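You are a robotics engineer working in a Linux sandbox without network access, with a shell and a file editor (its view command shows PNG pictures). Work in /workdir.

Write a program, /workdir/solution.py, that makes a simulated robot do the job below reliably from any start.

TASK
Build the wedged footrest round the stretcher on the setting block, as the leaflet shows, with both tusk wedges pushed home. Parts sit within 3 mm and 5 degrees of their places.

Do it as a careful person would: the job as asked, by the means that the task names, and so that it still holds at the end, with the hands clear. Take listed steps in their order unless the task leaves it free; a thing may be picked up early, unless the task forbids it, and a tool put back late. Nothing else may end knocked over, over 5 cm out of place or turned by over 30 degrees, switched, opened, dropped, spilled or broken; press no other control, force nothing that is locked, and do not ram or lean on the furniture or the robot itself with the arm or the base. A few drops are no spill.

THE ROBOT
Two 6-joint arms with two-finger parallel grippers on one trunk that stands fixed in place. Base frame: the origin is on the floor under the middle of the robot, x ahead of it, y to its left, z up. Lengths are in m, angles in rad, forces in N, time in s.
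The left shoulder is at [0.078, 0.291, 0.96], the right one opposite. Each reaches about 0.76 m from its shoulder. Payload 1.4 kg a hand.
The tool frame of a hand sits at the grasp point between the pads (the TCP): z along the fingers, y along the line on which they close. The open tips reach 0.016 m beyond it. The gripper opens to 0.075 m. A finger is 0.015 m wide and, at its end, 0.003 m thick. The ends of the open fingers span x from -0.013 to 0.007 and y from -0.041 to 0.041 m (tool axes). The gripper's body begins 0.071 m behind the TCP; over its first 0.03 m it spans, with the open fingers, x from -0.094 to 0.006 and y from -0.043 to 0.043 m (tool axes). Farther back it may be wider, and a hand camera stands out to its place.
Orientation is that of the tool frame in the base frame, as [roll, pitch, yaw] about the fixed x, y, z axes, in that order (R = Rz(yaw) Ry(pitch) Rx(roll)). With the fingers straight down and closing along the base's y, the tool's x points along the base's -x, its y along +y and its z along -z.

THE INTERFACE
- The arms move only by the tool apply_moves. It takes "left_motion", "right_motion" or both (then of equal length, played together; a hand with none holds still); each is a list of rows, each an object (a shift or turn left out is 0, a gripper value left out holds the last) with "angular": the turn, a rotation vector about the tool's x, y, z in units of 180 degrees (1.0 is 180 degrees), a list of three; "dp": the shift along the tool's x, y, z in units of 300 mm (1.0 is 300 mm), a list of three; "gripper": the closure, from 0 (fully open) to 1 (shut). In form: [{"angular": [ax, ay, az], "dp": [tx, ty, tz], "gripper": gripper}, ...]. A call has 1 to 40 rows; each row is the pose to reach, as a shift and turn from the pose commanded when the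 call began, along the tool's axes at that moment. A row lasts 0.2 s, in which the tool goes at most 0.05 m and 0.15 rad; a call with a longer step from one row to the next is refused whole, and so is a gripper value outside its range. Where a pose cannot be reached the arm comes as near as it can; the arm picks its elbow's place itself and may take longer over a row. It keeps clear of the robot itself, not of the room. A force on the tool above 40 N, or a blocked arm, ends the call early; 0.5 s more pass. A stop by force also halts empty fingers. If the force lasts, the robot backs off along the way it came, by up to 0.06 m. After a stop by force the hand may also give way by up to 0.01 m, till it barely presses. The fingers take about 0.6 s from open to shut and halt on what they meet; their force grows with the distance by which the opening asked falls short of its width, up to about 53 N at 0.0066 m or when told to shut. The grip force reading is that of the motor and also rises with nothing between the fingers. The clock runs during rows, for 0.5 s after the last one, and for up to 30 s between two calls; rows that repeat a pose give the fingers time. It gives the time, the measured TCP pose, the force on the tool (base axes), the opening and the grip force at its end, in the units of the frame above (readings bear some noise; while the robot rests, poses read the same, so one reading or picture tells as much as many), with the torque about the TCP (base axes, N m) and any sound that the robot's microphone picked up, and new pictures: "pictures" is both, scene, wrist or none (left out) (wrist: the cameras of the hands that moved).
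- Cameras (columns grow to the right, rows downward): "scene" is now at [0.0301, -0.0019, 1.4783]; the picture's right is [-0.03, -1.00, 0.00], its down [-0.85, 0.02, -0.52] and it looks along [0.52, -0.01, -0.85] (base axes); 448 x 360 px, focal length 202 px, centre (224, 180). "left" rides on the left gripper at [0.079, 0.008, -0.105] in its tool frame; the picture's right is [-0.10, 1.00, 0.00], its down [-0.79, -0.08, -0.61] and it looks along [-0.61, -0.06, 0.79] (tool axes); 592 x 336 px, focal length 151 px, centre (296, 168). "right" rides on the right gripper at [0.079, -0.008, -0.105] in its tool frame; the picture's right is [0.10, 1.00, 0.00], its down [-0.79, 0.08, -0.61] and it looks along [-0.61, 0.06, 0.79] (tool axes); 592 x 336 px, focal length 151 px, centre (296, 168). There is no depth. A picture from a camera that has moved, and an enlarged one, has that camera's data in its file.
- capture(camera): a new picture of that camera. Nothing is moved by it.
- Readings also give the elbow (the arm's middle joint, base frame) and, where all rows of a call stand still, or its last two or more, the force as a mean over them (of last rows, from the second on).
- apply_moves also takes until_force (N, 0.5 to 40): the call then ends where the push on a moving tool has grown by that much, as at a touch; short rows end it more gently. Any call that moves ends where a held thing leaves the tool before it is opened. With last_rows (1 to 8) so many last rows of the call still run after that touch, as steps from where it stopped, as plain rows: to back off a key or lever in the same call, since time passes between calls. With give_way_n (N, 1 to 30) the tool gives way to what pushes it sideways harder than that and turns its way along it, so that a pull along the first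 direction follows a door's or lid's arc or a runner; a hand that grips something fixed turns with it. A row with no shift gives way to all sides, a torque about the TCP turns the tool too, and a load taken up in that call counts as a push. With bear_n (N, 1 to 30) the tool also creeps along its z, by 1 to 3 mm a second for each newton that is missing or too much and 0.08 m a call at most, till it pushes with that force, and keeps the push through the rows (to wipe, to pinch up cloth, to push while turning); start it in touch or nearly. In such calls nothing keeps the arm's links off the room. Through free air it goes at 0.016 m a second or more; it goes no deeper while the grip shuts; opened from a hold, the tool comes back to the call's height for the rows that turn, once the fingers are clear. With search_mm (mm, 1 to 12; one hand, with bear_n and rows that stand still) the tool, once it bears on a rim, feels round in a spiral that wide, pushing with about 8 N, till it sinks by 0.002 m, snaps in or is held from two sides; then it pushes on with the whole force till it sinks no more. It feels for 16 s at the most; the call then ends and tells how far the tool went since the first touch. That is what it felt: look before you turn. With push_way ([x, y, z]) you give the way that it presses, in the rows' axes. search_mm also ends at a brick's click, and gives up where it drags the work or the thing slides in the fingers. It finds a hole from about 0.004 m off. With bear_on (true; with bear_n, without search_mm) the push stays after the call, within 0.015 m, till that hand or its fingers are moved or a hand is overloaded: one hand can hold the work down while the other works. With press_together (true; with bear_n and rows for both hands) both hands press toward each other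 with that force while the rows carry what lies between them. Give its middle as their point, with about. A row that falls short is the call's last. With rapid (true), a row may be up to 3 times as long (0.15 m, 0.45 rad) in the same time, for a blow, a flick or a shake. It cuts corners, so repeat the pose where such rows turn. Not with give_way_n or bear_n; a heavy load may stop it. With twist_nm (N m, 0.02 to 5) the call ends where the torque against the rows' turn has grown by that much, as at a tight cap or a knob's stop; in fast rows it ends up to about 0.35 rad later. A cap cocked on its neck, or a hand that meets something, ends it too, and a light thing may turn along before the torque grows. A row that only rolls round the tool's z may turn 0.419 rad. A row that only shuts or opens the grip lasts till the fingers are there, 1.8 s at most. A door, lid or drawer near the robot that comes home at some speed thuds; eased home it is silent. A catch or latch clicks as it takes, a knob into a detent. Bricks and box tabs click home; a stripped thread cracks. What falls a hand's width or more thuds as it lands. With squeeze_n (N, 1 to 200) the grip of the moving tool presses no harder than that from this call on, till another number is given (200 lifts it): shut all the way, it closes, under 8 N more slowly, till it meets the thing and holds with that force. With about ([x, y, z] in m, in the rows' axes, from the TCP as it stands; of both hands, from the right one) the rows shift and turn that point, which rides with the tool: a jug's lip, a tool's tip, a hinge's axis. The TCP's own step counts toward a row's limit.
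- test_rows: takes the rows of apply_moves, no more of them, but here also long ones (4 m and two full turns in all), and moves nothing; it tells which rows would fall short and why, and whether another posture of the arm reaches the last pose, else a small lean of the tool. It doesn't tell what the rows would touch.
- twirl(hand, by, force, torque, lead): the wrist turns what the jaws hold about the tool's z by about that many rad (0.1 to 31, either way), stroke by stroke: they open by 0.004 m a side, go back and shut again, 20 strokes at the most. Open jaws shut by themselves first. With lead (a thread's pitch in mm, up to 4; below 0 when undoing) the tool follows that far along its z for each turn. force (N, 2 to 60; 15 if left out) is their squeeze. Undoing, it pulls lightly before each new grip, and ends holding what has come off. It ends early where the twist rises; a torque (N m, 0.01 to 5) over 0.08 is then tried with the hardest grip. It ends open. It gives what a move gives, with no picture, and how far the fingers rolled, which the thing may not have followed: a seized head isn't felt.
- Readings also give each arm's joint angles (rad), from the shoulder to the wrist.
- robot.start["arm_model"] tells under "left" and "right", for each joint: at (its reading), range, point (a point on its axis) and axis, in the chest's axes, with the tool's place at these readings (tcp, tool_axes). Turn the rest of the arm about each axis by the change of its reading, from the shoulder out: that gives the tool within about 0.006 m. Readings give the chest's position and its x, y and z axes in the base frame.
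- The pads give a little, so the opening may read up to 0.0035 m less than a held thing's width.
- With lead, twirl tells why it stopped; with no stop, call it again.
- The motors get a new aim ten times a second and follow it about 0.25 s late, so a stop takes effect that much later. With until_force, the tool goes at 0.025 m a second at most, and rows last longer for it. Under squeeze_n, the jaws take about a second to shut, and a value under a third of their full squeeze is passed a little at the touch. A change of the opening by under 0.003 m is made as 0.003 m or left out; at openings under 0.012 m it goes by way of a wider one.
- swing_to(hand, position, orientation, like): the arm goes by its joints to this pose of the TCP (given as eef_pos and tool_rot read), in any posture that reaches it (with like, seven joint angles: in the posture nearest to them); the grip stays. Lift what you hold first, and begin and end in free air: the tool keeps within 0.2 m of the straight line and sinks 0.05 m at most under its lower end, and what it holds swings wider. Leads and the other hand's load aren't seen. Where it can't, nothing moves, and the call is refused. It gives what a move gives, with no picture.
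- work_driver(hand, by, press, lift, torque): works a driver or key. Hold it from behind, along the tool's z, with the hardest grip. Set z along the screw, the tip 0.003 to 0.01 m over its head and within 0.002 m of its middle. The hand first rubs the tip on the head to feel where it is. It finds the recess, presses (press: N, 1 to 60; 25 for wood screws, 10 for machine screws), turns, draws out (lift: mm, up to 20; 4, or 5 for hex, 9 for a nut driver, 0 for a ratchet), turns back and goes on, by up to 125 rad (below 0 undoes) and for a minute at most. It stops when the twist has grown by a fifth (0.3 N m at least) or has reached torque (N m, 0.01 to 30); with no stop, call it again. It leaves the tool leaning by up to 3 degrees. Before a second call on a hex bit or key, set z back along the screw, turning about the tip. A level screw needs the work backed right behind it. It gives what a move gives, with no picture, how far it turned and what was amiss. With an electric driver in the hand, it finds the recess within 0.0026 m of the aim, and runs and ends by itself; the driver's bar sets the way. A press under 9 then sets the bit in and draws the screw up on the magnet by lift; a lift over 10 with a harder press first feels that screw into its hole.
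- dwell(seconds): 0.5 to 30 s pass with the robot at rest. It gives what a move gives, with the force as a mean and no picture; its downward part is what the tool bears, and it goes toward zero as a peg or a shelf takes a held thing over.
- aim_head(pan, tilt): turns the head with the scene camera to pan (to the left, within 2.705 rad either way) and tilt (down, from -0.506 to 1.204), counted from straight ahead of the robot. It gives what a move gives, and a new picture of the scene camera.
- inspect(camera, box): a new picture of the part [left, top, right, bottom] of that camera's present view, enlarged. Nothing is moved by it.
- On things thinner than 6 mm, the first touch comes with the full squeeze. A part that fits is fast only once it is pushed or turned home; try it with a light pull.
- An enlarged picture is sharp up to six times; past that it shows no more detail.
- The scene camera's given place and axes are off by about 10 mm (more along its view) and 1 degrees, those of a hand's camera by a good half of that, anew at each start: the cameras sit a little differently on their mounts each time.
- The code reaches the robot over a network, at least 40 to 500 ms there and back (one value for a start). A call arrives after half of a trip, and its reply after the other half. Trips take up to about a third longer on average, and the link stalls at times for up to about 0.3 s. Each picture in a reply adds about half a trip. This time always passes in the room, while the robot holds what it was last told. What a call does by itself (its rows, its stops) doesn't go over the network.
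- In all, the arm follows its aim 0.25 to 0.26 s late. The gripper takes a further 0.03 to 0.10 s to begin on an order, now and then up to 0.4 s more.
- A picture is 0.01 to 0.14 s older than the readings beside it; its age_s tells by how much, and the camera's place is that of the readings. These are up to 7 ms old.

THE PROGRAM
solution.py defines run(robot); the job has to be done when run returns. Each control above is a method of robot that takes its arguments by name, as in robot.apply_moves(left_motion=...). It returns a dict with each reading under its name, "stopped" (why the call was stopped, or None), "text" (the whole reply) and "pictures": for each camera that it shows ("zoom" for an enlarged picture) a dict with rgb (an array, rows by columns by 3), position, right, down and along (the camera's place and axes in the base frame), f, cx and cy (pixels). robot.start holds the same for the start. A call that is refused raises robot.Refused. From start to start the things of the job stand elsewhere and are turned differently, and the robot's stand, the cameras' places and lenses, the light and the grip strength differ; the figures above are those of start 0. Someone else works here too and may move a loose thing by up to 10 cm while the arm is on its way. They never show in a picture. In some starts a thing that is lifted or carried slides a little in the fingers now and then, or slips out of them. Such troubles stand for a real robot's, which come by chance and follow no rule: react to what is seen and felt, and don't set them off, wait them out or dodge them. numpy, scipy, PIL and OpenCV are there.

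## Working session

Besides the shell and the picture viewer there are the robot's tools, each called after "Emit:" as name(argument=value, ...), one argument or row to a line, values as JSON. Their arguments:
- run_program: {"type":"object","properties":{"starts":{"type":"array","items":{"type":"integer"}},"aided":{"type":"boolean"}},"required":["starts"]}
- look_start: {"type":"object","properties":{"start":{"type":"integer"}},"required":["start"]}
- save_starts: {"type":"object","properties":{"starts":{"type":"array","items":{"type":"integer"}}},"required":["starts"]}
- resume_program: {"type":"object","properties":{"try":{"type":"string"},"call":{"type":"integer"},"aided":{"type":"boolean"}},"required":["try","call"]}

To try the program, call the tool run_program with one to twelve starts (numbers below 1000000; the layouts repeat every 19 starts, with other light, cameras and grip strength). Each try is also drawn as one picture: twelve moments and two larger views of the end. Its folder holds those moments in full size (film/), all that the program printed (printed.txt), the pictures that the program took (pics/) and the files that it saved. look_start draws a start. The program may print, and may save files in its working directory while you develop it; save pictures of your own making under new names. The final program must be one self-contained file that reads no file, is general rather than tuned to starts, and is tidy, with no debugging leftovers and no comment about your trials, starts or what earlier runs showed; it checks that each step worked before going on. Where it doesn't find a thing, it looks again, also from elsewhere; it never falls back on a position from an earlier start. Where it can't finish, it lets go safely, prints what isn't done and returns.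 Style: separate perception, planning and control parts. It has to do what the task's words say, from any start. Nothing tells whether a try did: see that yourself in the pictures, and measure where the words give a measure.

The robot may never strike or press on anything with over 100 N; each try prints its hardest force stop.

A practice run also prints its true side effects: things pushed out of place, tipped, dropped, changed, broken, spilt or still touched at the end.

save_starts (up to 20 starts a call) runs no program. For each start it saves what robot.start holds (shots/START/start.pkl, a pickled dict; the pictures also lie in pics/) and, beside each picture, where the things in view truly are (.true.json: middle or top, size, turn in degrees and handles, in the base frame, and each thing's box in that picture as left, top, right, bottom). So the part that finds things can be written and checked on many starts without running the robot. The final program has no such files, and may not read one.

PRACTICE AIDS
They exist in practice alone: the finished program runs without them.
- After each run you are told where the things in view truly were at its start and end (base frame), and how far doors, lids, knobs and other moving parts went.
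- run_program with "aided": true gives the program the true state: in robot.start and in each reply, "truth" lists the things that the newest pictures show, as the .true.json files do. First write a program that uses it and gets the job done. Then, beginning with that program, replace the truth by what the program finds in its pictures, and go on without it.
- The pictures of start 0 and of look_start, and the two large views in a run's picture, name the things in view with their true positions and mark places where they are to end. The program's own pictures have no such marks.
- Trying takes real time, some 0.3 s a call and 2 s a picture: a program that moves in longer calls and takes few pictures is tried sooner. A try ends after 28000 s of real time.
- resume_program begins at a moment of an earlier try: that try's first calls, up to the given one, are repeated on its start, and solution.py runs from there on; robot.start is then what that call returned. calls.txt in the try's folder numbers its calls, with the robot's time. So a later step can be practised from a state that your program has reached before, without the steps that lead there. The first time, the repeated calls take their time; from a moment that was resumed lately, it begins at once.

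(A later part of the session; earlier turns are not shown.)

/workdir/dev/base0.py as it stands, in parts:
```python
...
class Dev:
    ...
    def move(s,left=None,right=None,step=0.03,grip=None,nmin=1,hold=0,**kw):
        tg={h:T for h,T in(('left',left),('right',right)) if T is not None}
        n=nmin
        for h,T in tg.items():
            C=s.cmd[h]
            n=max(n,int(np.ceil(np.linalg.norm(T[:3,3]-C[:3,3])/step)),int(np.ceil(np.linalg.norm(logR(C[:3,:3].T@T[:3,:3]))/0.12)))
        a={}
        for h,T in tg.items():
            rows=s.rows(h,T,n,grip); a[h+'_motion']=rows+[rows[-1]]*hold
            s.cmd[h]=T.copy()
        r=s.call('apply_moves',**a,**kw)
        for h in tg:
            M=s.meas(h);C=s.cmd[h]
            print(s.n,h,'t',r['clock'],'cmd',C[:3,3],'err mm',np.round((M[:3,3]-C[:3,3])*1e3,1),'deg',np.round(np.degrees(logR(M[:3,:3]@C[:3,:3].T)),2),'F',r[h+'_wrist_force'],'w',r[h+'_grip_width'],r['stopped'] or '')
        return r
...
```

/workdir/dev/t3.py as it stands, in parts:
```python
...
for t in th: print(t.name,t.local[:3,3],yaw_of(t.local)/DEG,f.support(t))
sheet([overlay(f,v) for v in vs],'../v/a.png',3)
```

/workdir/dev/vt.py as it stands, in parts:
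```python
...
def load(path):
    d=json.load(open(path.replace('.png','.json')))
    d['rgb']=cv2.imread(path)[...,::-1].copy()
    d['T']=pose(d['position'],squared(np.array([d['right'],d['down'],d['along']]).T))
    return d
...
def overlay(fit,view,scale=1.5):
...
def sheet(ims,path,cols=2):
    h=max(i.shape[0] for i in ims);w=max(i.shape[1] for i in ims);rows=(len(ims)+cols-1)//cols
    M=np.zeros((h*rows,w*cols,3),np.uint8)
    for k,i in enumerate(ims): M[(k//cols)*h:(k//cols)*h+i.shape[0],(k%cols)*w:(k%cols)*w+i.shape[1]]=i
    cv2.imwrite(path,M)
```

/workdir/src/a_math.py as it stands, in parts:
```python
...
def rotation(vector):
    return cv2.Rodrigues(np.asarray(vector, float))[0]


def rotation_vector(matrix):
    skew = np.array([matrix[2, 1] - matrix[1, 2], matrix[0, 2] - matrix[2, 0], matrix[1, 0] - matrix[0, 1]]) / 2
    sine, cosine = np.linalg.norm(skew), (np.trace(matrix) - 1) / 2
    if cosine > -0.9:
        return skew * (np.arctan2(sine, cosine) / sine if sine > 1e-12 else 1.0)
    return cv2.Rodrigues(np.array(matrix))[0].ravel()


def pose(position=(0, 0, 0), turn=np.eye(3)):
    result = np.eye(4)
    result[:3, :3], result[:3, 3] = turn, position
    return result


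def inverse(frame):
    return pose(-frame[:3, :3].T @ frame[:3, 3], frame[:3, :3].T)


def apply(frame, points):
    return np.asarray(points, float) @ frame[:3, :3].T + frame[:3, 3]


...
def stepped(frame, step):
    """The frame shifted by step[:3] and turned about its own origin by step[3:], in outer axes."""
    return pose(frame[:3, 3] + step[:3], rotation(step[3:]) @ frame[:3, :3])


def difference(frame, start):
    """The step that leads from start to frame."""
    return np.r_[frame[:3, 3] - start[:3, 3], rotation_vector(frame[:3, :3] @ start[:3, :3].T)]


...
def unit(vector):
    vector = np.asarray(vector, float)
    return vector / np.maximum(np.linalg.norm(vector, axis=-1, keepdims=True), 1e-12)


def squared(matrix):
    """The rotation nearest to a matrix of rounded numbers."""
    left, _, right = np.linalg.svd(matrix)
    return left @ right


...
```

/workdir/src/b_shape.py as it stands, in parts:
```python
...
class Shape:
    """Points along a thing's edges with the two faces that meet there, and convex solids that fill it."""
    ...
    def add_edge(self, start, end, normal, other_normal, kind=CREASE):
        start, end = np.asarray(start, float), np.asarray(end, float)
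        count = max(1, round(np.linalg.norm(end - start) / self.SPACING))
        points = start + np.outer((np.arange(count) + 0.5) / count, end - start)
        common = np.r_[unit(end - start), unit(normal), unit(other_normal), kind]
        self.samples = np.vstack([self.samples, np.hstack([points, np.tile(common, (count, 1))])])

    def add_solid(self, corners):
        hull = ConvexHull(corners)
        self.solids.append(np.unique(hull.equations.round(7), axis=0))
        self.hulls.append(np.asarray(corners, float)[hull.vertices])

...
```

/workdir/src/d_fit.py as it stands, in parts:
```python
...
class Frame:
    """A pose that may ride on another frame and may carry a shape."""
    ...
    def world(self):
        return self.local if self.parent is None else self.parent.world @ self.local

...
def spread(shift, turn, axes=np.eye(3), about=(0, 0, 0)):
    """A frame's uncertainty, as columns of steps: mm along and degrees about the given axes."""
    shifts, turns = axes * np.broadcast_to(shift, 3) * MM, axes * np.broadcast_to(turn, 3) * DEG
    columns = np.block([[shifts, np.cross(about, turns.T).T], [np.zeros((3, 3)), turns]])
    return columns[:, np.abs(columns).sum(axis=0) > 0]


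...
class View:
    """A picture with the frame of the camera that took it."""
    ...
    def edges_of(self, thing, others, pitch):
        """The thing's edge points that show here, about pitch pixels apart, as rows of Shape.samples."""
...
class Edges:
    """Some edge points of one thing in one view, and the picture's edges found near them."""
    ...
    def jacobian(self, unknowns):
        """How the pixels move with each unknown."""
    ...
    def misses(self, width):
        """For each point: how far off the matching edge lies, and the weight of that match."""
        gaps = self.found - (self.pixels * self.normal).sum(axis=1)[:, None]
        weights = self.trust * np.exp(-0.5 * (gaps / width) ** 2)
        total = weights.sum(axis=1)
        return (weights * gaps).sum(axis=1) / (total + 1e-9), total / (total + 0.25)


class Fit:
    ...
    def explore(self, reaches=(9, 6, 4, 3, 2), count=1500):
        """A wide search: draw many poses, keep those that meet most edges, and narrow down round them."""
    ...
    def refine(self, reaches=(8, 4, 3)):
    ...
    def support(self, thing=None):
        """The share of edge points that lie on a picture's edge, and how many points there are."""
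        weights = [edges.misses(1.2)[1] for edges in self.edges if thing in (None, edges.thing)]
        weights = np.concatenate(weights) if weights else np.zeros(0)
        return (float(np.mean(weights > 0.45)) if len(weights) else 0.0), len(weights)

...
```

View /workdir/v/a.png

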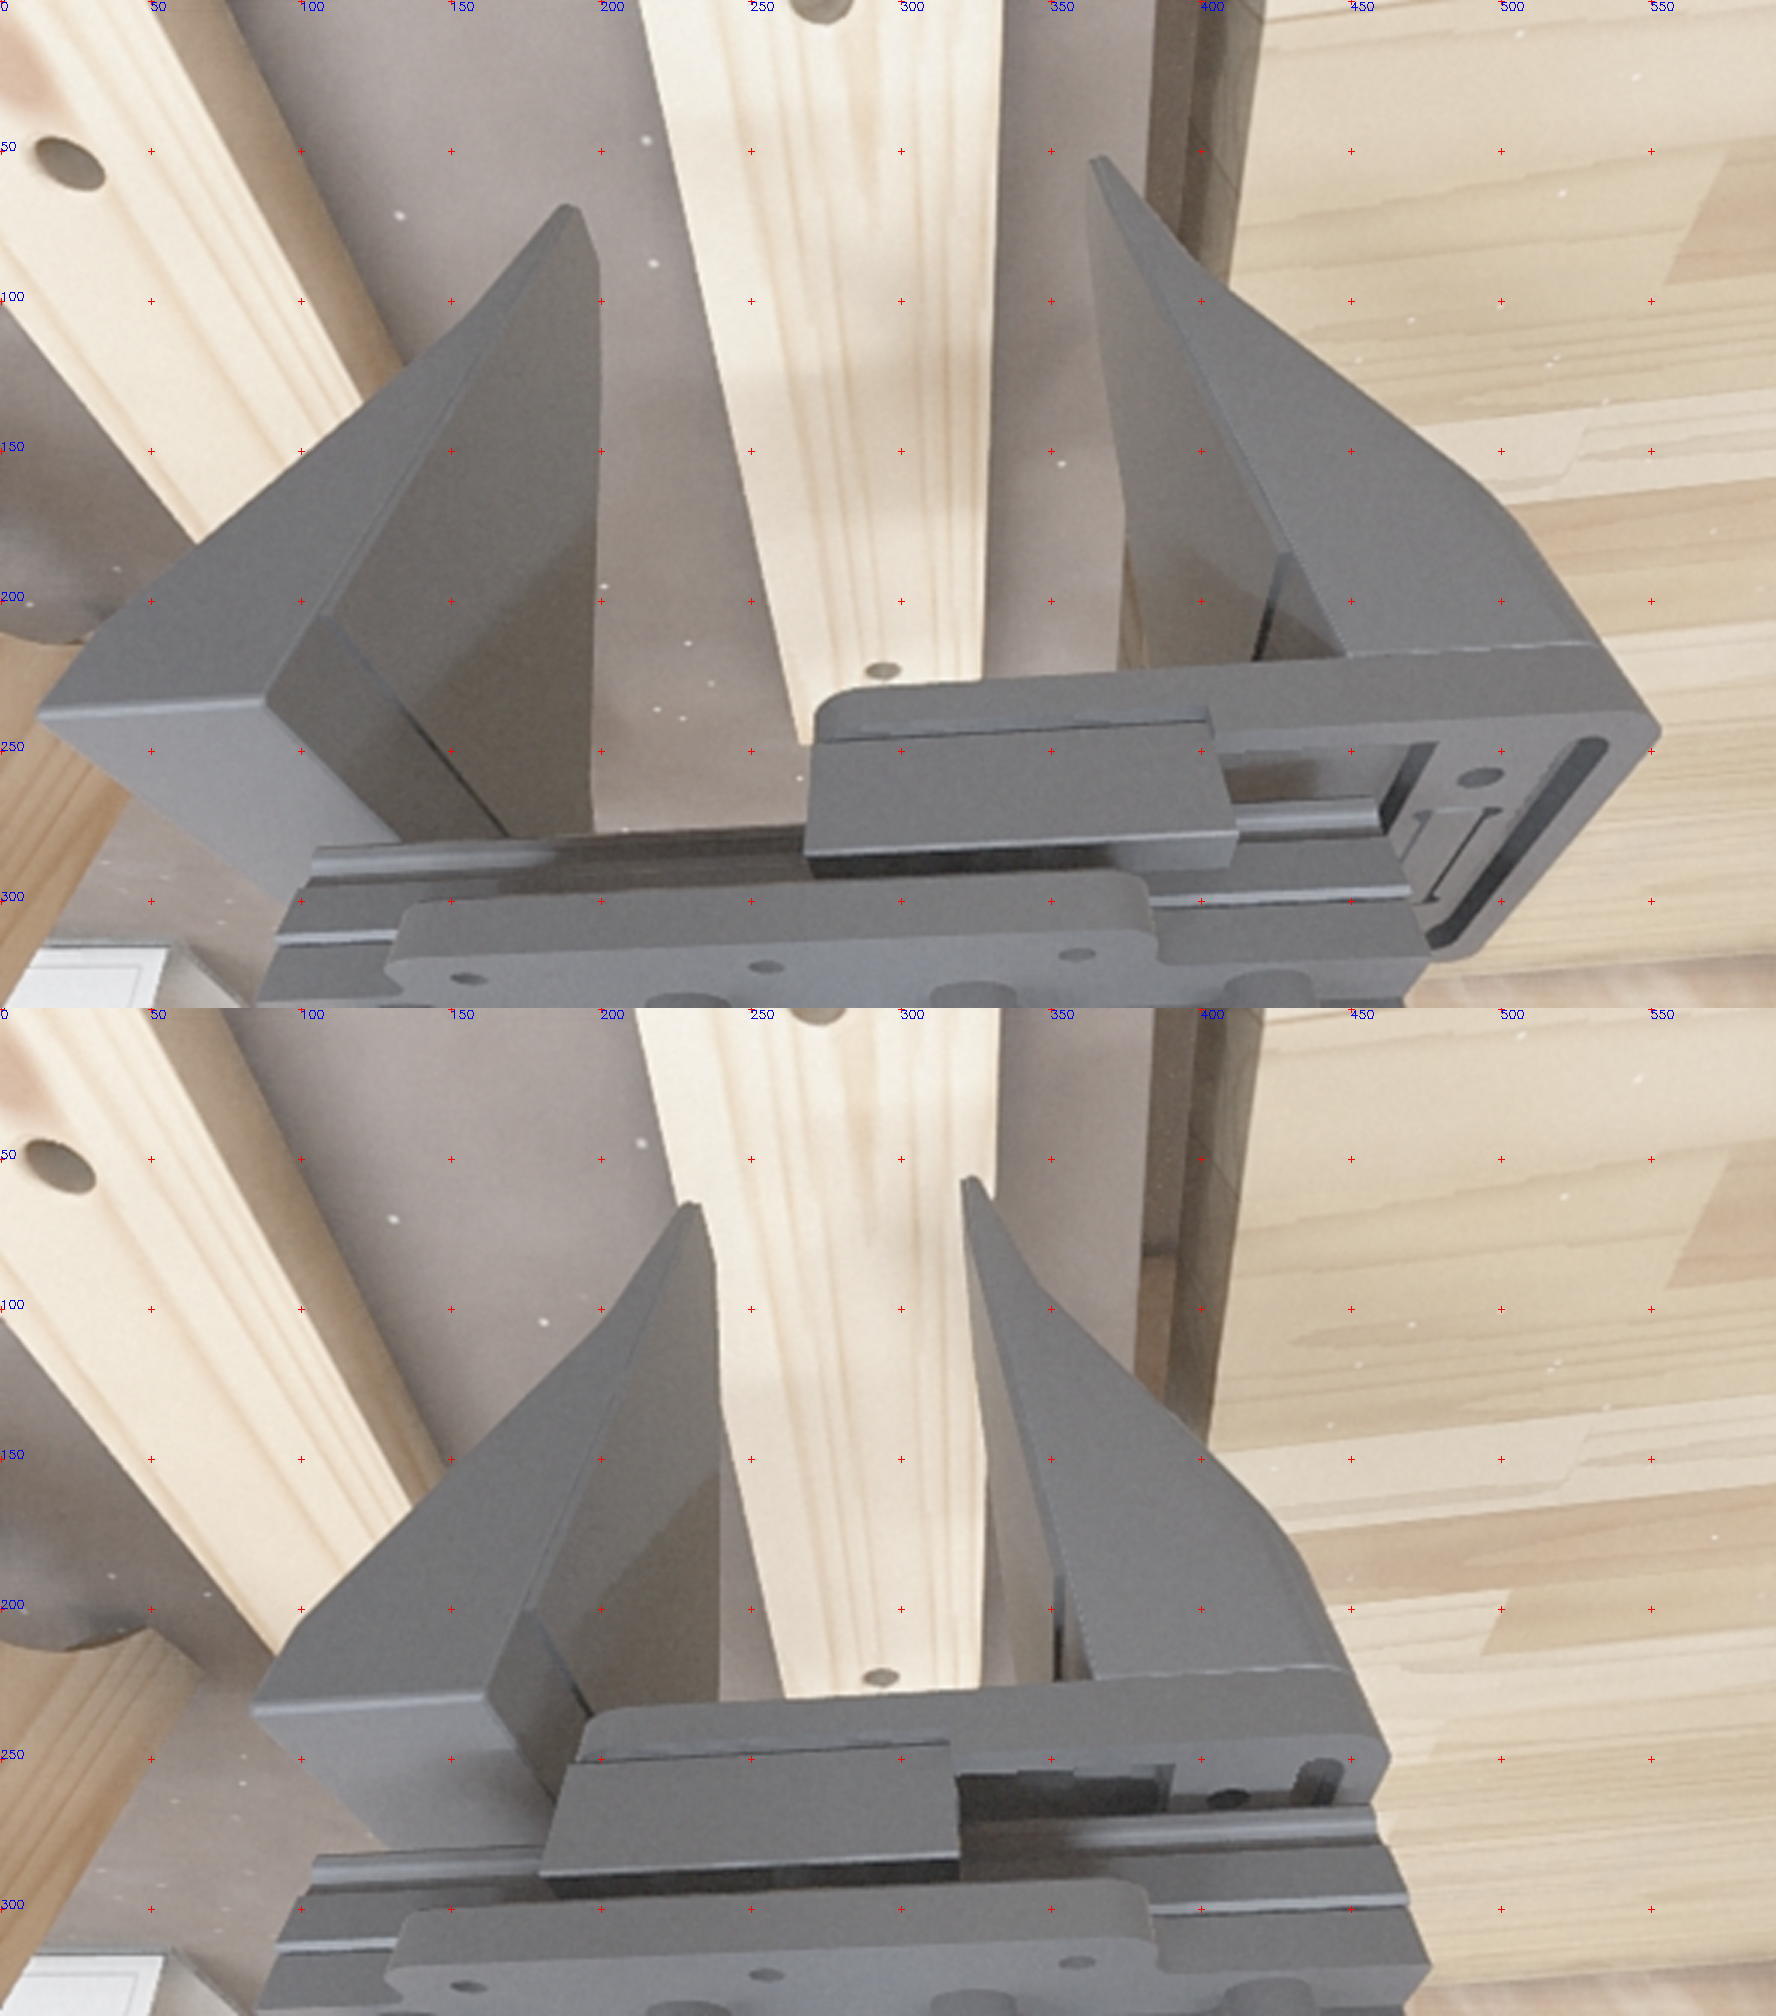

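View /workdir/v/b.png

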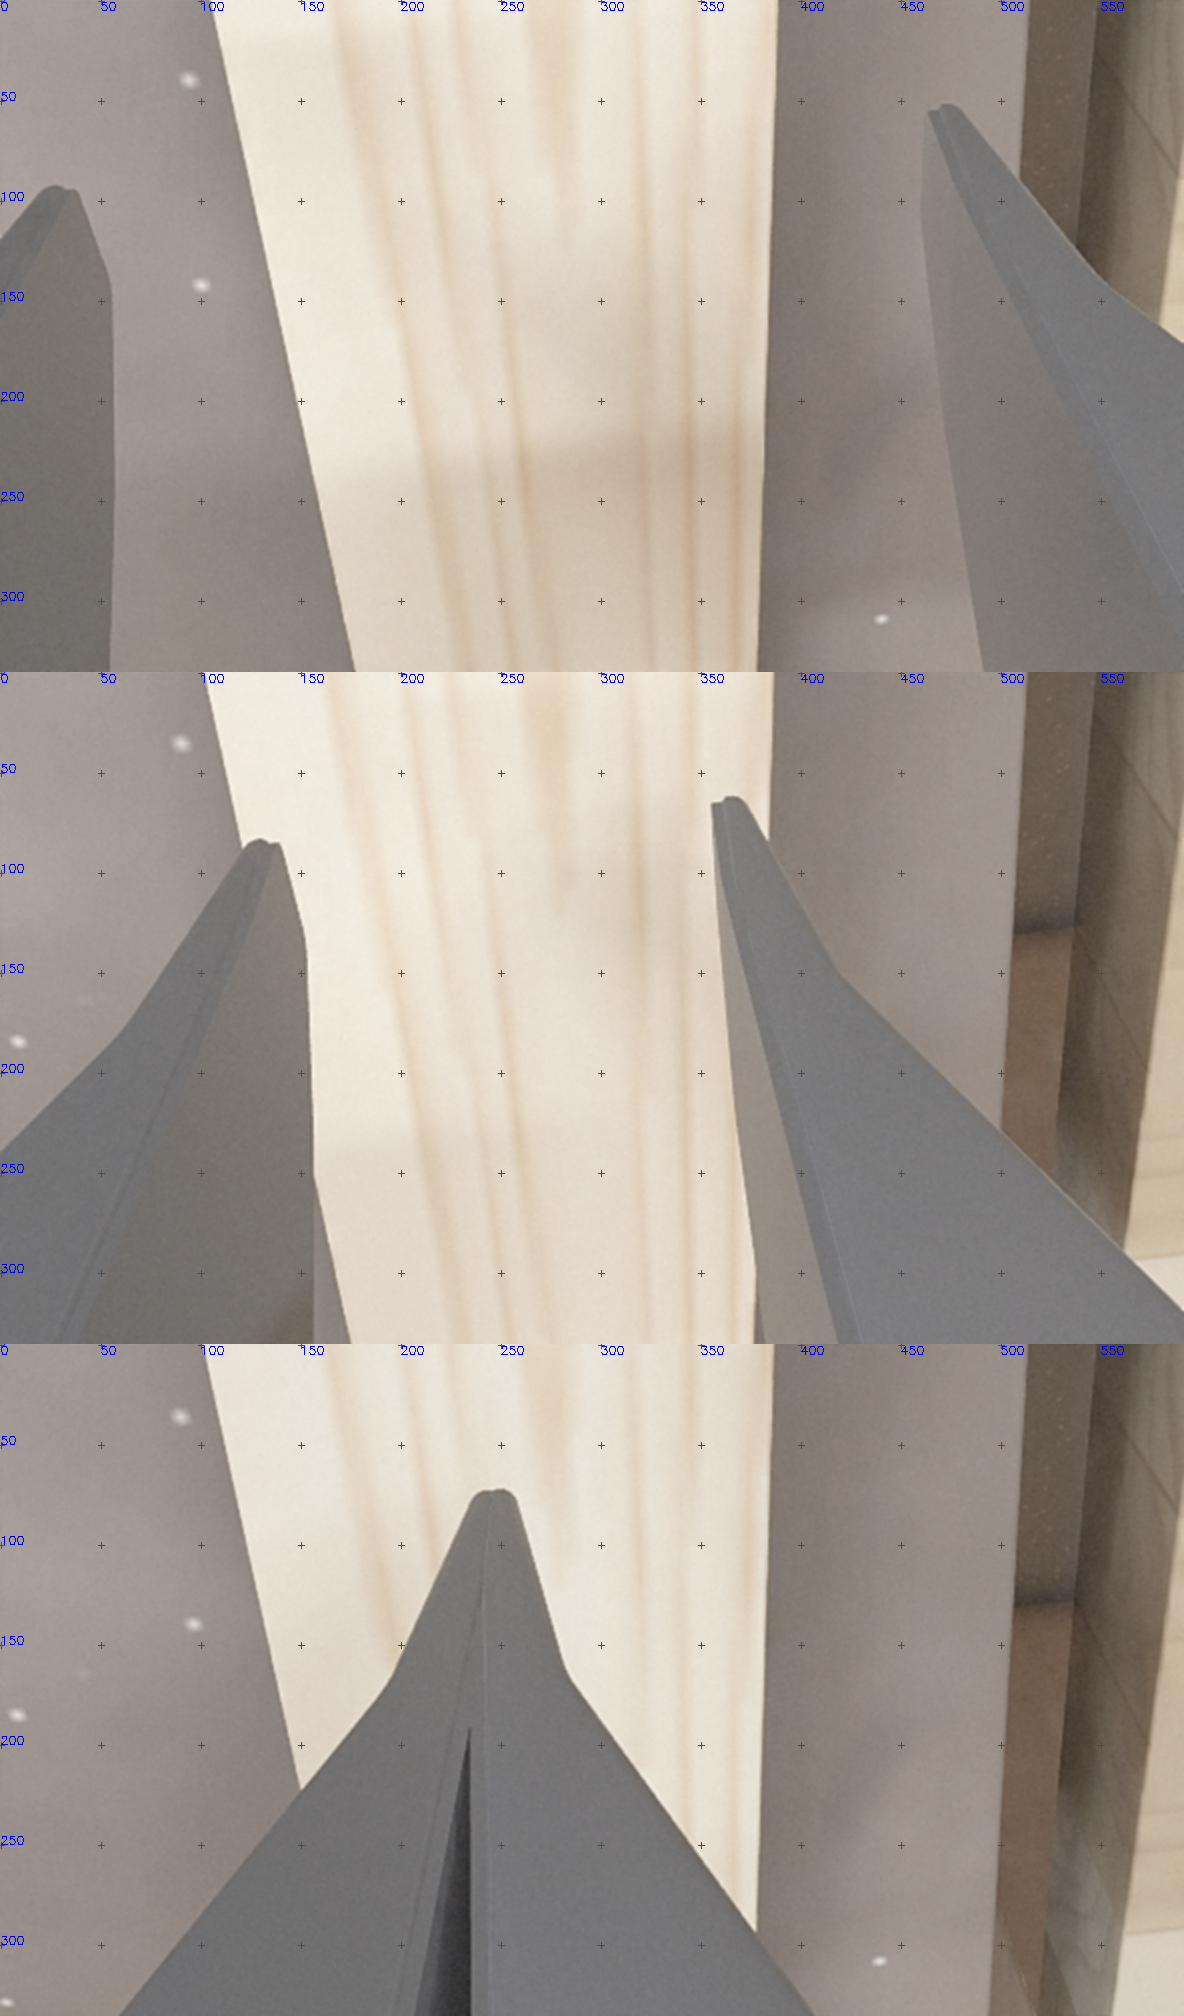

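```bash
cd /workdir/dev; cat > t4.py <<'EOF'
exec(open('vt.py').read())
from scipy.spatial.transform import Rotation as Rot
from scipy.optimize import least_squares
def read(r,h): return pose(r[h+'_eef_pos'],Rot.from_euler('xyz',r[h+'_tool_rot']).as_matrix())
M={'left':[],'right':[]}
for s in range(19):
    st=pickle.load(open(f'../shots/{s}/start.pkl','rb'))
    for h in M:
        p=st['pictures'][h]; T=pose(p['position'],squared(np.array([p['right'],p['down'],p['along']]).T))
        M[h].append(inverse(read(st,h))@T)
for h in M:
    m=np.mean(M[h],0); print(h,m,np.std(M[h],0)[:3]); print(rotation_vector(squared(m[:3,:3])))
mount=np.mean(M['left'],0); mount[:3,:3]=squared(mount[:3,:3])
W=[0.0751,0.0381,0.0]
K2=(301.4,296,104,3);K5=(753.6,296,183,2)
pts={
'A base outer':(-1,K2,[(38,716),(252,704)]),
'A base inner':(-1,K2,[(265,698),(485,688)]),
'A kink2':(-1,K2,[(88,632),(300,612)]),
'A padend':(-1,K2,[(328,617),(530,600)]),
'B kink2':(1,K2,[(1500,500),(1285,527)]),
'B back outer':(1,K2,[(1662,733),(1391,749)]),
'B carr':(1,K2,[(805,855),(540,865)]),
'B carr2':(1,K2,[(1238,832),(958,850)]),
'B front inner':(1,K2,[(1350,657),(1095,671)]),
'A tip in':(-1,K5,[(77,190),(278,171),(494,147)]),
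'A tip far':(-1,K5,[(111,287),(306,273)]),
'A tip out':(-1,K5,[(40,190),(248,173),(473,153)]),
'A kink':(-1,K5,[None,(125,358),(388,341)]),
'B tip in':(1,K5,[(928,111),(712,131),(494,147)]),
'B tip out':(1,K5,[(962,109),(745,129),(515,151)]),
'B kink':(1,K5,[(1102,280),(842,303),(569,333)]),
}
def res(x):
    m=stepped(mount,x[:6]); out=list(x[:3]/0.005)+list(x[3:6]/0.01)
    for i,(k,(sg,K,obs)) in enumerate(pts.items()):
        P=x[6+3*i:9+3*i]
        for w,o in zip(W,obs):
            if o is None: continue
            p=apply(inverse(m),P+sg*w/2*Y)
            out+=[K[1]+K[0]*p[0]/p[2]-o[0]/K[3],K[2]+K[0]*p[1]/p[2]-o[1]/K[3]]
        if k.endswith('tip in'): out+=[P[1]/1e-4,(P[2]-0.0155)/5e-4]
    return np.array(out)
r=least_squares(res,np.r_[np.zeros(6),np.tile([0,0,-0.02],len(pts))],x_scale=0.01)
print(r.x[:3]*1e3,r.x[3:6]/DEG,np.abs(r.fun).max())
for i,k in enumerate(pts): print(k,np.round(r.x[6+3*i:9+3*i]*1e3,1))
m=stepped(mount,r.x[:6])
# far edge line of A
def ray(K,o): return m[:3,:3]@np.array([(o[0]/K[3]-K[1])/K[0],(o[1]/K[3]-K[2])/K[0],1])
def plane(K,a,b,sh):
    n=unit(np.cross(ray(K,a),ray(K,b))); return n,n@(m[:3,3]-sh*Y)
for nm,(a,b,c,d,sg) in {'A far':((601,400),(593,830),(719,400),(720,690),-1),'B far':((1100,330),(1125,510),(978,330),(1017,680),1),
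     'A near':((470,380),(340,600),(610,410),(540,580),-1),'A out':((440,345),(100,620),(590,335),(310,605),-1),'B out':((1240,298),(1470,470),(1060,300),(1255,495),1)}.items():
    n1,d1=plane(K2,a,b,sg*W[0]/2);n2,d2=plane(K2,c,d,sg*W[1]/2)
    print(nm,[np.round(np.linalg.solve(np.array([n1,n2,Z]),[d1,d2,z])*1e3,1) for z in(0,-0.02,-0.05)])
EOF
python3 t4.py
```

```text
left [[-0.0977 -0.7868 -0.6094  0.0792]
 [ 0.9952 -0.0773 -0.0598  0.0077]
 [-0.0001 -0.6124  0.7906 -0.1048]
 [ 0.      0.      0.      1.    ]] [[0.0007 0.0006 0.0008 0.0003]
 [0.0001 0.0008 0.0009 0.0003]
 [0.001  0.0008 0.0006 0.0003]]
[-0.4967 -0.5477  1.6018]
right [[ 0.0975 -0.7868 -0.6095  0.079 ]
 [ 0.9952  0.0771  0.0596 -0.0078]
 [ 0.0001 -0.6124  0.7905 -0.1048]
 [ 0.      0.      0.      1.    ]] [[0.0007 0.0008 0.001  0.001 ]
 [0.0001 0.001  0.0011 0.0008]
 [0.0013 0.001  0.0008 0.0001]]
[-0.5338 -0.4842  1.4153]
[-0.      6.1358  4.2333] [-0.5887  0.0623  0.102 ] 2.245844855900458
A base outer [ 14.2 -25.5 -61. ]
A base inner [ 14.2  -5.9 -60.8]
A kink2 [ 18.9 -21.5 -56.1]
A padend [ 13.8  -4.8 -52.7]
B kink2 [ 12.5  23.9 -48.9]
B back outer [ 12.1  24.3 -69. ]
B carr [ 13.2 -35.7 -74.2]
B carr2 [ 13.5  -6.8 -74.5]
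B front inner [ 15.8   4.3 -63.9]
A tip in [14.6 -0.  15.6]
A tip far [ 3.5 -0.2 16.1]
A tip out [16.8 -1.5 11.7]
A kink [ 17.   -6.1 -14.4]
B tip in [14.7  0.  15.4]
B tip out [16.5  2.3 11.7]
B kink [ 16.    6.9 -13.8]
A far [array([-14.2,  -1.4,   0. ]), array([-32.6,  -2.5, -20. ]), array([-60.1,  -4.1, -50. ])]
B far [array([-16.6,   1.2,   0. ]), array([-34. ,   1.6, -20. ]), array([-60.1,   2.3, -50. ])]
A near [array([15.7, -0.6,  0. ]), array([ 14.7,  -2.3, -20. ]), array([ 13.3,  -4.9, -50. ])]
A out [array([15.4, -0.4,  0. ]), array([ 16.5,  -8. , -20. ]), array([ 18.3, -19.4, -50. ])]
B out [array([14. ,  2.8,  0. ]), array([ 15.5,   9.8, -20. ]), array([ 17.7,  20.2, -50. ])]
```

```bash
cd /workdir/dev; cat >> vt.py <<'EOF'
from scipy.spatial import cKDTree
from scipy.spatial.transform import Rotation as Rot
def read(r,h): return pose(r[h+'_eef_pos'],Rot.from_euler('xyz',r[h+'_tool_rot']).as_matrix())
MOUNT={'left':pose([0.0792,0.0077,-0.1048],rotation([-0.4967,-0.5477,1.6018])),'right':pose([0.0792,-0.0077,-0.1048],rotation([-0.5338,-0.4842,1.4153]))}
def shape_fit(fits,make,g,keys,S,iters=4,prior=2.0,reach=(5,3)):
    g0=dict(g)
    for it in range(iters):
        D={}
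        for k in keys:
            g2=dict(g);g2[k]+=0.003; S2=make(g2); D[k]={}
            for n in S:
                if len(S2[n].samples)!=len(S[n].samples):
                    g2[k]-=0.006; S3=make(g2); g2[k]+=0.006
                    D[k][n]=(S[n].samples[:,:3]-S3[n].samples[:,:3])/0.003 if len(S3[n].samples)==len(S[n].samples) else 0*S[n].samples[:,:3]
                else: D[k][n]=(S2[n].samples[:,:3]-S[n].samples[:,:3])/0.003
                D[k][n][np.abs(D[k][n]).max(1)>0.005]=0
        trees={n:cKDTree(S[n].samples[:,:3]) for n in S}
        H=np.eye(len(keys))/prior**2; b=-np.array([g[k]-g0[k] for k in keys])/prior**2; rs=[]
        for f in fits:
            f.refine(reach); m=len(f.state); A=np.zeros((m+len(keys),)*2); A[:m,:m]=np.eye(m); c=np.r_[-f.state,np.zeros(len(keys))]
            for e in f.edges:
                idx=trees[e.thing.name].query(e.samples[:,:3])[1]
                Jp=np.einsum('ni,nik->nk',e.normal,e.jacobian(f.unknowns))
                gl=np.einsum('ni,nij->nj',e.normal,e.gain)@e.thing.world[:3,:3]
                Js=np.stack([(gl*D[k][e.thing.name][idx]).sum(1) for k in keys],1)
                J=np.hstack([Jp,Js]); gaps,w=e.misses(1.5 if it<iters-2 else 1.0); A+=(J.T*w)@J; c+=(J.T*w)@gaps; rs.append(gaps[w>0.4])
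            Ai=np.linalg.inv(A[:m,:m]); H+=A[m:,m:]-A[m:,:m]@Ai@A[:m,m:]; b+=c[m:]-A[m:,:m]@Ai@c[:m]
        d=np.linalg.solve(H,b)
        for k,v in zip(keys,d): g[k]+=v
        S2=make(g)
        for n in S: S[n].__dict__.update(S2[n].__dict__)
        print('rms',np.concatenate(rs).std(),len(np.concatenate(rs)),np.abs(d).max())
    sd=np.sqrt(np.diag(np.linalg.inv(H)))
    print(', '.join(f'{k}={g[k]:.2f}(±{s:.2f})' for k,s in zip(keys,sd)))
    for f in fits: f.refine((3,))
EOF
cat > t5.py <<'EOF'
exec(open('vt.py').read())
F=dict(ax=7,ay=2.1,bx=7.3,by=6.2,cx=7.3,cy=7.5,dx=9.5,dy=19.5,ex=-7,ey=0,fx=-60,fy=3,hx=5.8,hy=0,hz=15.6,ix=-4.5,iy=0,iz=16)
def mk(g):
    S={}
    for sg in(1,-1):
        s=Shape(); m=np.array([1,sg,1])*MM
        P=lambda x,y,z:np.array([x,y,z])*m
        s.add_edge(P(g['ax'],g['ay'],11),P(g['bx'],g['by'],-11),X,X)
        s.add_edge(P(g['cx'],g['cy'],-16),P(g['dx'],g['dy'],-46),X,X)
        s.add_edge(P(g['ex'],g['ey'],14),P(g['fx'],g['fy'],-40),-sg*Y,-sg*Y)
        s.add_edge(P(g['hx'],g['hy'],g['hz']),P(g['ix'],g['iy'],g['iz']),-sg*Y,-sg*Y)
        s.add_solid([P(x,y,z) for x,y,z in[(6,0.3,15),(-4,0.3,15),(6,1.5,14),(6,5,-14),(6,1.8,-14),(-34,2.5,-14),(-34,5,-14)]])
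        s.add_solid([P(x,y,z) for x,y,z in[(6,5,-14),(6,1.8,-14),(-34,2.5,-14),(-34,5,-14),(7,21,-54),(5,5,-54),(-69,5,-54),(-69,21,-54)]])
        S[sg]=s
    return S
S=mk(F)
R='../runs/005_start0/pics/'
class MultiFit(Fit):
    def gather(self,pitch):
        self.edges=[]
        for v in self.views:
            for t in v.things:
                s=v.edges_of(t,v.things,pitch)
                if len(s): self.edges.append(Edges(v,t,s))
        return True
fits=[]
for h,ims in(('left',[(6,7),(10,11),(15,16)]),('right',[(19,20),(24,25),(28,29)])):
    cam=Frame(MOUNT[h]); vs=[]
    for w,ii in zip((0.0751,0.0381,0.0),ims):
        th=[Frame(pose(sg*w/2*Y),S[sg],name=sg) for sg in(1,-1)]
        for i in ii:
            v=View(load(R+f'{i:03d}_zoom.png'),cam); v.things=th; vs.append(v)
    f=MultiFit(vs[::2],[],{cam:spread(6,0.6)}).explore((16,12,9,6,4,3,2)).refine(); f.views=vs; f.refine(); fits.append(f)
    print(h,difference(cam.local,MOUNT[h]),f.support())
shape_fit(fits,mk,F,[k for k in F if k not in('hy','iy','hz','hx')],S,iters=6)
for f,h in zip(fits,MOUNT): print(h,difference(f.views[0].camera.local,MOUNT[h]),f.support())
sheet([overlay(f,v,1.1) for f in fits for v in f.views],'../v/a.png',3)
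D=[]
for s in range(19):
    st=pickle.load(open(f'../shots/{s}/start.pkl','rb'))
    for h in MOUNT:
        cam=Frame(MOUNT[h]); th=[Frame(pose(sg*st[h+'_grip_width']/2*Y),S[sg],name=sg) for sg in(1,-1)]
        f=Fit([View(st['pictures'][h],cam)],th,{cam:spread(6,0.6)},pitch=2).explore((9,6,4,3,2,1)).refine((3,2,2))
        D.append(difference(cam.local,MOUNT[h])); print(s,h,D[-1][:3]*1e3,D[-1][3:]/DEG,f.support())
D=np.array(D);print(D.mean(0),D.std(0))
EOF
python3 t5.py
```

```text
left [-0.0055  0.0056  0.0064 -0.013  -0.0359 -0.0021] (0.7738095238095238, 588)
right [ 0.003  -0.003  -0.0022  0.006  -0.0304  0.0141] (0.8003220611916264, 621)
rms 1.0437495099865095 1046 1.0520404846823397
rms 0.8747195015617939 1087 2.038868591512476
rms 0.7917657303133939 1077 0.3102405139190469
rms 0.7783353096983171 1071 0.08840677327709165
rms 0.6676737698708413 1009 0.1613667953973164
rms 0.650160896680681 1007 0.19115684658755494
ax=6.60(±0.85), ay=2.27(±0.10), bx=7.48(±0.81), by=5.71(±0.08), cx=7.72(±0.80), cy=6.69(±0.12), dx=9.07(±0.81), dy=18.20(±0.13), ex=-8.09(±0.97), ey=-0.38(±0.09), fx=-57.64(±1.15), fy=2.23(±0.15), ix=-4.51(±1.99), iz=16.26(±0.41)
left [-0.0094  0.0046  0.0045 -0.0156 -0.0005 -0.01  ] (0.8485370051635112, 581)
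right [-0.0012 -0.0025 -0.0043  0.0072  0.004   0.0179] (0.8688524590163934, 610)
0 left [-9.3874  5.0905  6.5684] [-0.759   0.0316 -0.3274] (0.9585798816568047, 169)
0 right [-1.0781 -4.0187 -2.067 ] [0.1116 0.024  0.4653] (0.9602649006622517, 151)
1 left [0.9723 1.1563 2.4825] [-0.7126  0.1442  0.0828] (0.9743589743589743, 156)
1 right [ 1.0335 -6.3059  0.8868] [ 0.8309 -0.0182  0.2554] (0.961038961038961, 154)
2 left [-0.0421 -3.5137  3.0085] [-0.5797  0.3855 -0.1744] (0.9493670886075949, 158)
2 right [-3.4899  0.1783  1.4611] [ 1.2484 -0.0736 -0.0877] (0.9493670886075949, 158)
3 left [ 1.1466 -2.8457 -0.3061] [-0.1338 -0.0886  0.0099] (0.9473684210526315, 152)
3 right [-3.9088 -5.7279 -3.3077] [0.3312 0.0694 0.4672] (0.9333333333333333, 150)
4 left [-5.5736 -2.3937  5.549 ] [-0.2766  0.0182 -0.1051] (0.9578313253012049, 166)
4 right [ 7.2048 -1.1148 -1.4192] [0.1081 0.0359 0.2116] (0.9727891156462585, 147)
5 left [ 3.5246 -4.45   -0.8764] [-0.3247  0.3158 -0.2026] (0.9536423841059603, 151)
5 right [-2.0566 -1.9551  3.2447] [0.4185 0.2089 0.193 ] (0.98125, 160)
6 left [ 1.4688 -2.4189 -6.3965] [-0.496  -0.0167  0.1165] (0.9583333333333334, 144)
6 right [-3.3967  2.9268  6.762 ] [0.2593 0.1143 0.5284] (0.963855421686747, 166)
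7 left [-5.0727  4.2495 11.2229] [-0.1729  0.1495 -0.8536] (0.9714285714285714, 175)
7 right [-0.4553 -2.6729 -2.3011] [0.0329 0.1612 0.6374] (0.9666666666666667, 150)
8 left [-9.6921 -5.1485  7.4778] [-0.3147  0.345  -0.1264] (0.9534883720930233, 172)
8 right [-6.7955  3.0785  3.0521] [0.7436 0.0508 0.0437] (0.9567901234567902, 162)
9 left [-4.171  -3.1549  5.4396] [-0.3433  0.2452 -0.1534] (0.9636363636363636, 165)
9 right [-4.0047 -7.3211 -1.9372] [0.5996 0.1725 0.4042] (0.9411764705882353, 153)
10 left [-5.8551 -7.7527 14.5724] [ 0.2749  0.3223 -0.2923] (0.9891304347826086, 184)
10 right [-0.9317 -4.1894 -5.6472] [ 0.7018 -0.1333 -0.0239] (0.9448275862068966, 145)
11 left [-0.6042 -3.1138  1.5535] [ 0.0022  0.1871 -0.3062] (0.9551282051282052, 156)
11 right [1.2083 3.5736 2.2389] [0.0739 0.1257 0.1552] (0.9808917197452229, 157)
12 left [ 6.8593 -5.1047 -6.7732] [ 0.3943  0.2496 -0.4602] (0.9432624113475178, 141)
12 right [-8.6746  0.8404 19.7146] [-0.1847  0.4944  0.4228] (0.9949238578680203, 197)
13 left [-7.0624 -0.4705  3.6559] [ 0.1466  0.3591 -0.7987] (0.9631901840490797, 163)
13 right [4.4165 4.0137 0.6123] [ 0.3219  0.1151 -0.0039] (0.9671052631578947, 152)
14 left [-2.5065 -1.0943  9.816 ] [-0.2527  0.608  -0.4716] (0.9707602339181286, 171)
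14 right [ 2.3466  2.0371 -0.4137] [ 0.5827  0.0139 -0.1093] (0.9605263157894737, 152)
15 left [-1.8556  2.6207  7.9832] [-0.5268  0.3272 -0.4549] (0.9820359281437125, 167)
15 right [ 0.0826  1.6126 -0.0907] [-0.2069  0.3518  0.3346] (0.948051948051948, 154)
16 left [-1.049   0.8584 -2.5923] [-0.2661  0.1187 -0.2629] (0.9533333333333334, 150)
16 right [ 1.9695  2.2723 -0.5212] [-0.2507  0.059   0.1702] (0.9539473684210527, 152)
17 left [0.1382 3.8037 4.3659] [-0.4026  0.5562 -0.6627] (0.9503105590062112, 161)
17 right [ 1.5615 -2.6941  2.2407] [0.2503 0.0994 0.2185] (0.9807692307692307, 156)
18 left [-0.3161  4.2045  2.1555] [-0.6001  0.0679 -0.3166] (0.9617834394904459, 157)
18 right [ 3.8976  2.0005 -1.7798] [ 0.1783  0.0281 -0.0026] (0.959731543624161, 149)
[-0.0013 -0.0009  0.0024  0.0004  0.0029 -0.0007] [0.0041 0.0036 0.0054 0.008  0.003  0.0062]
```

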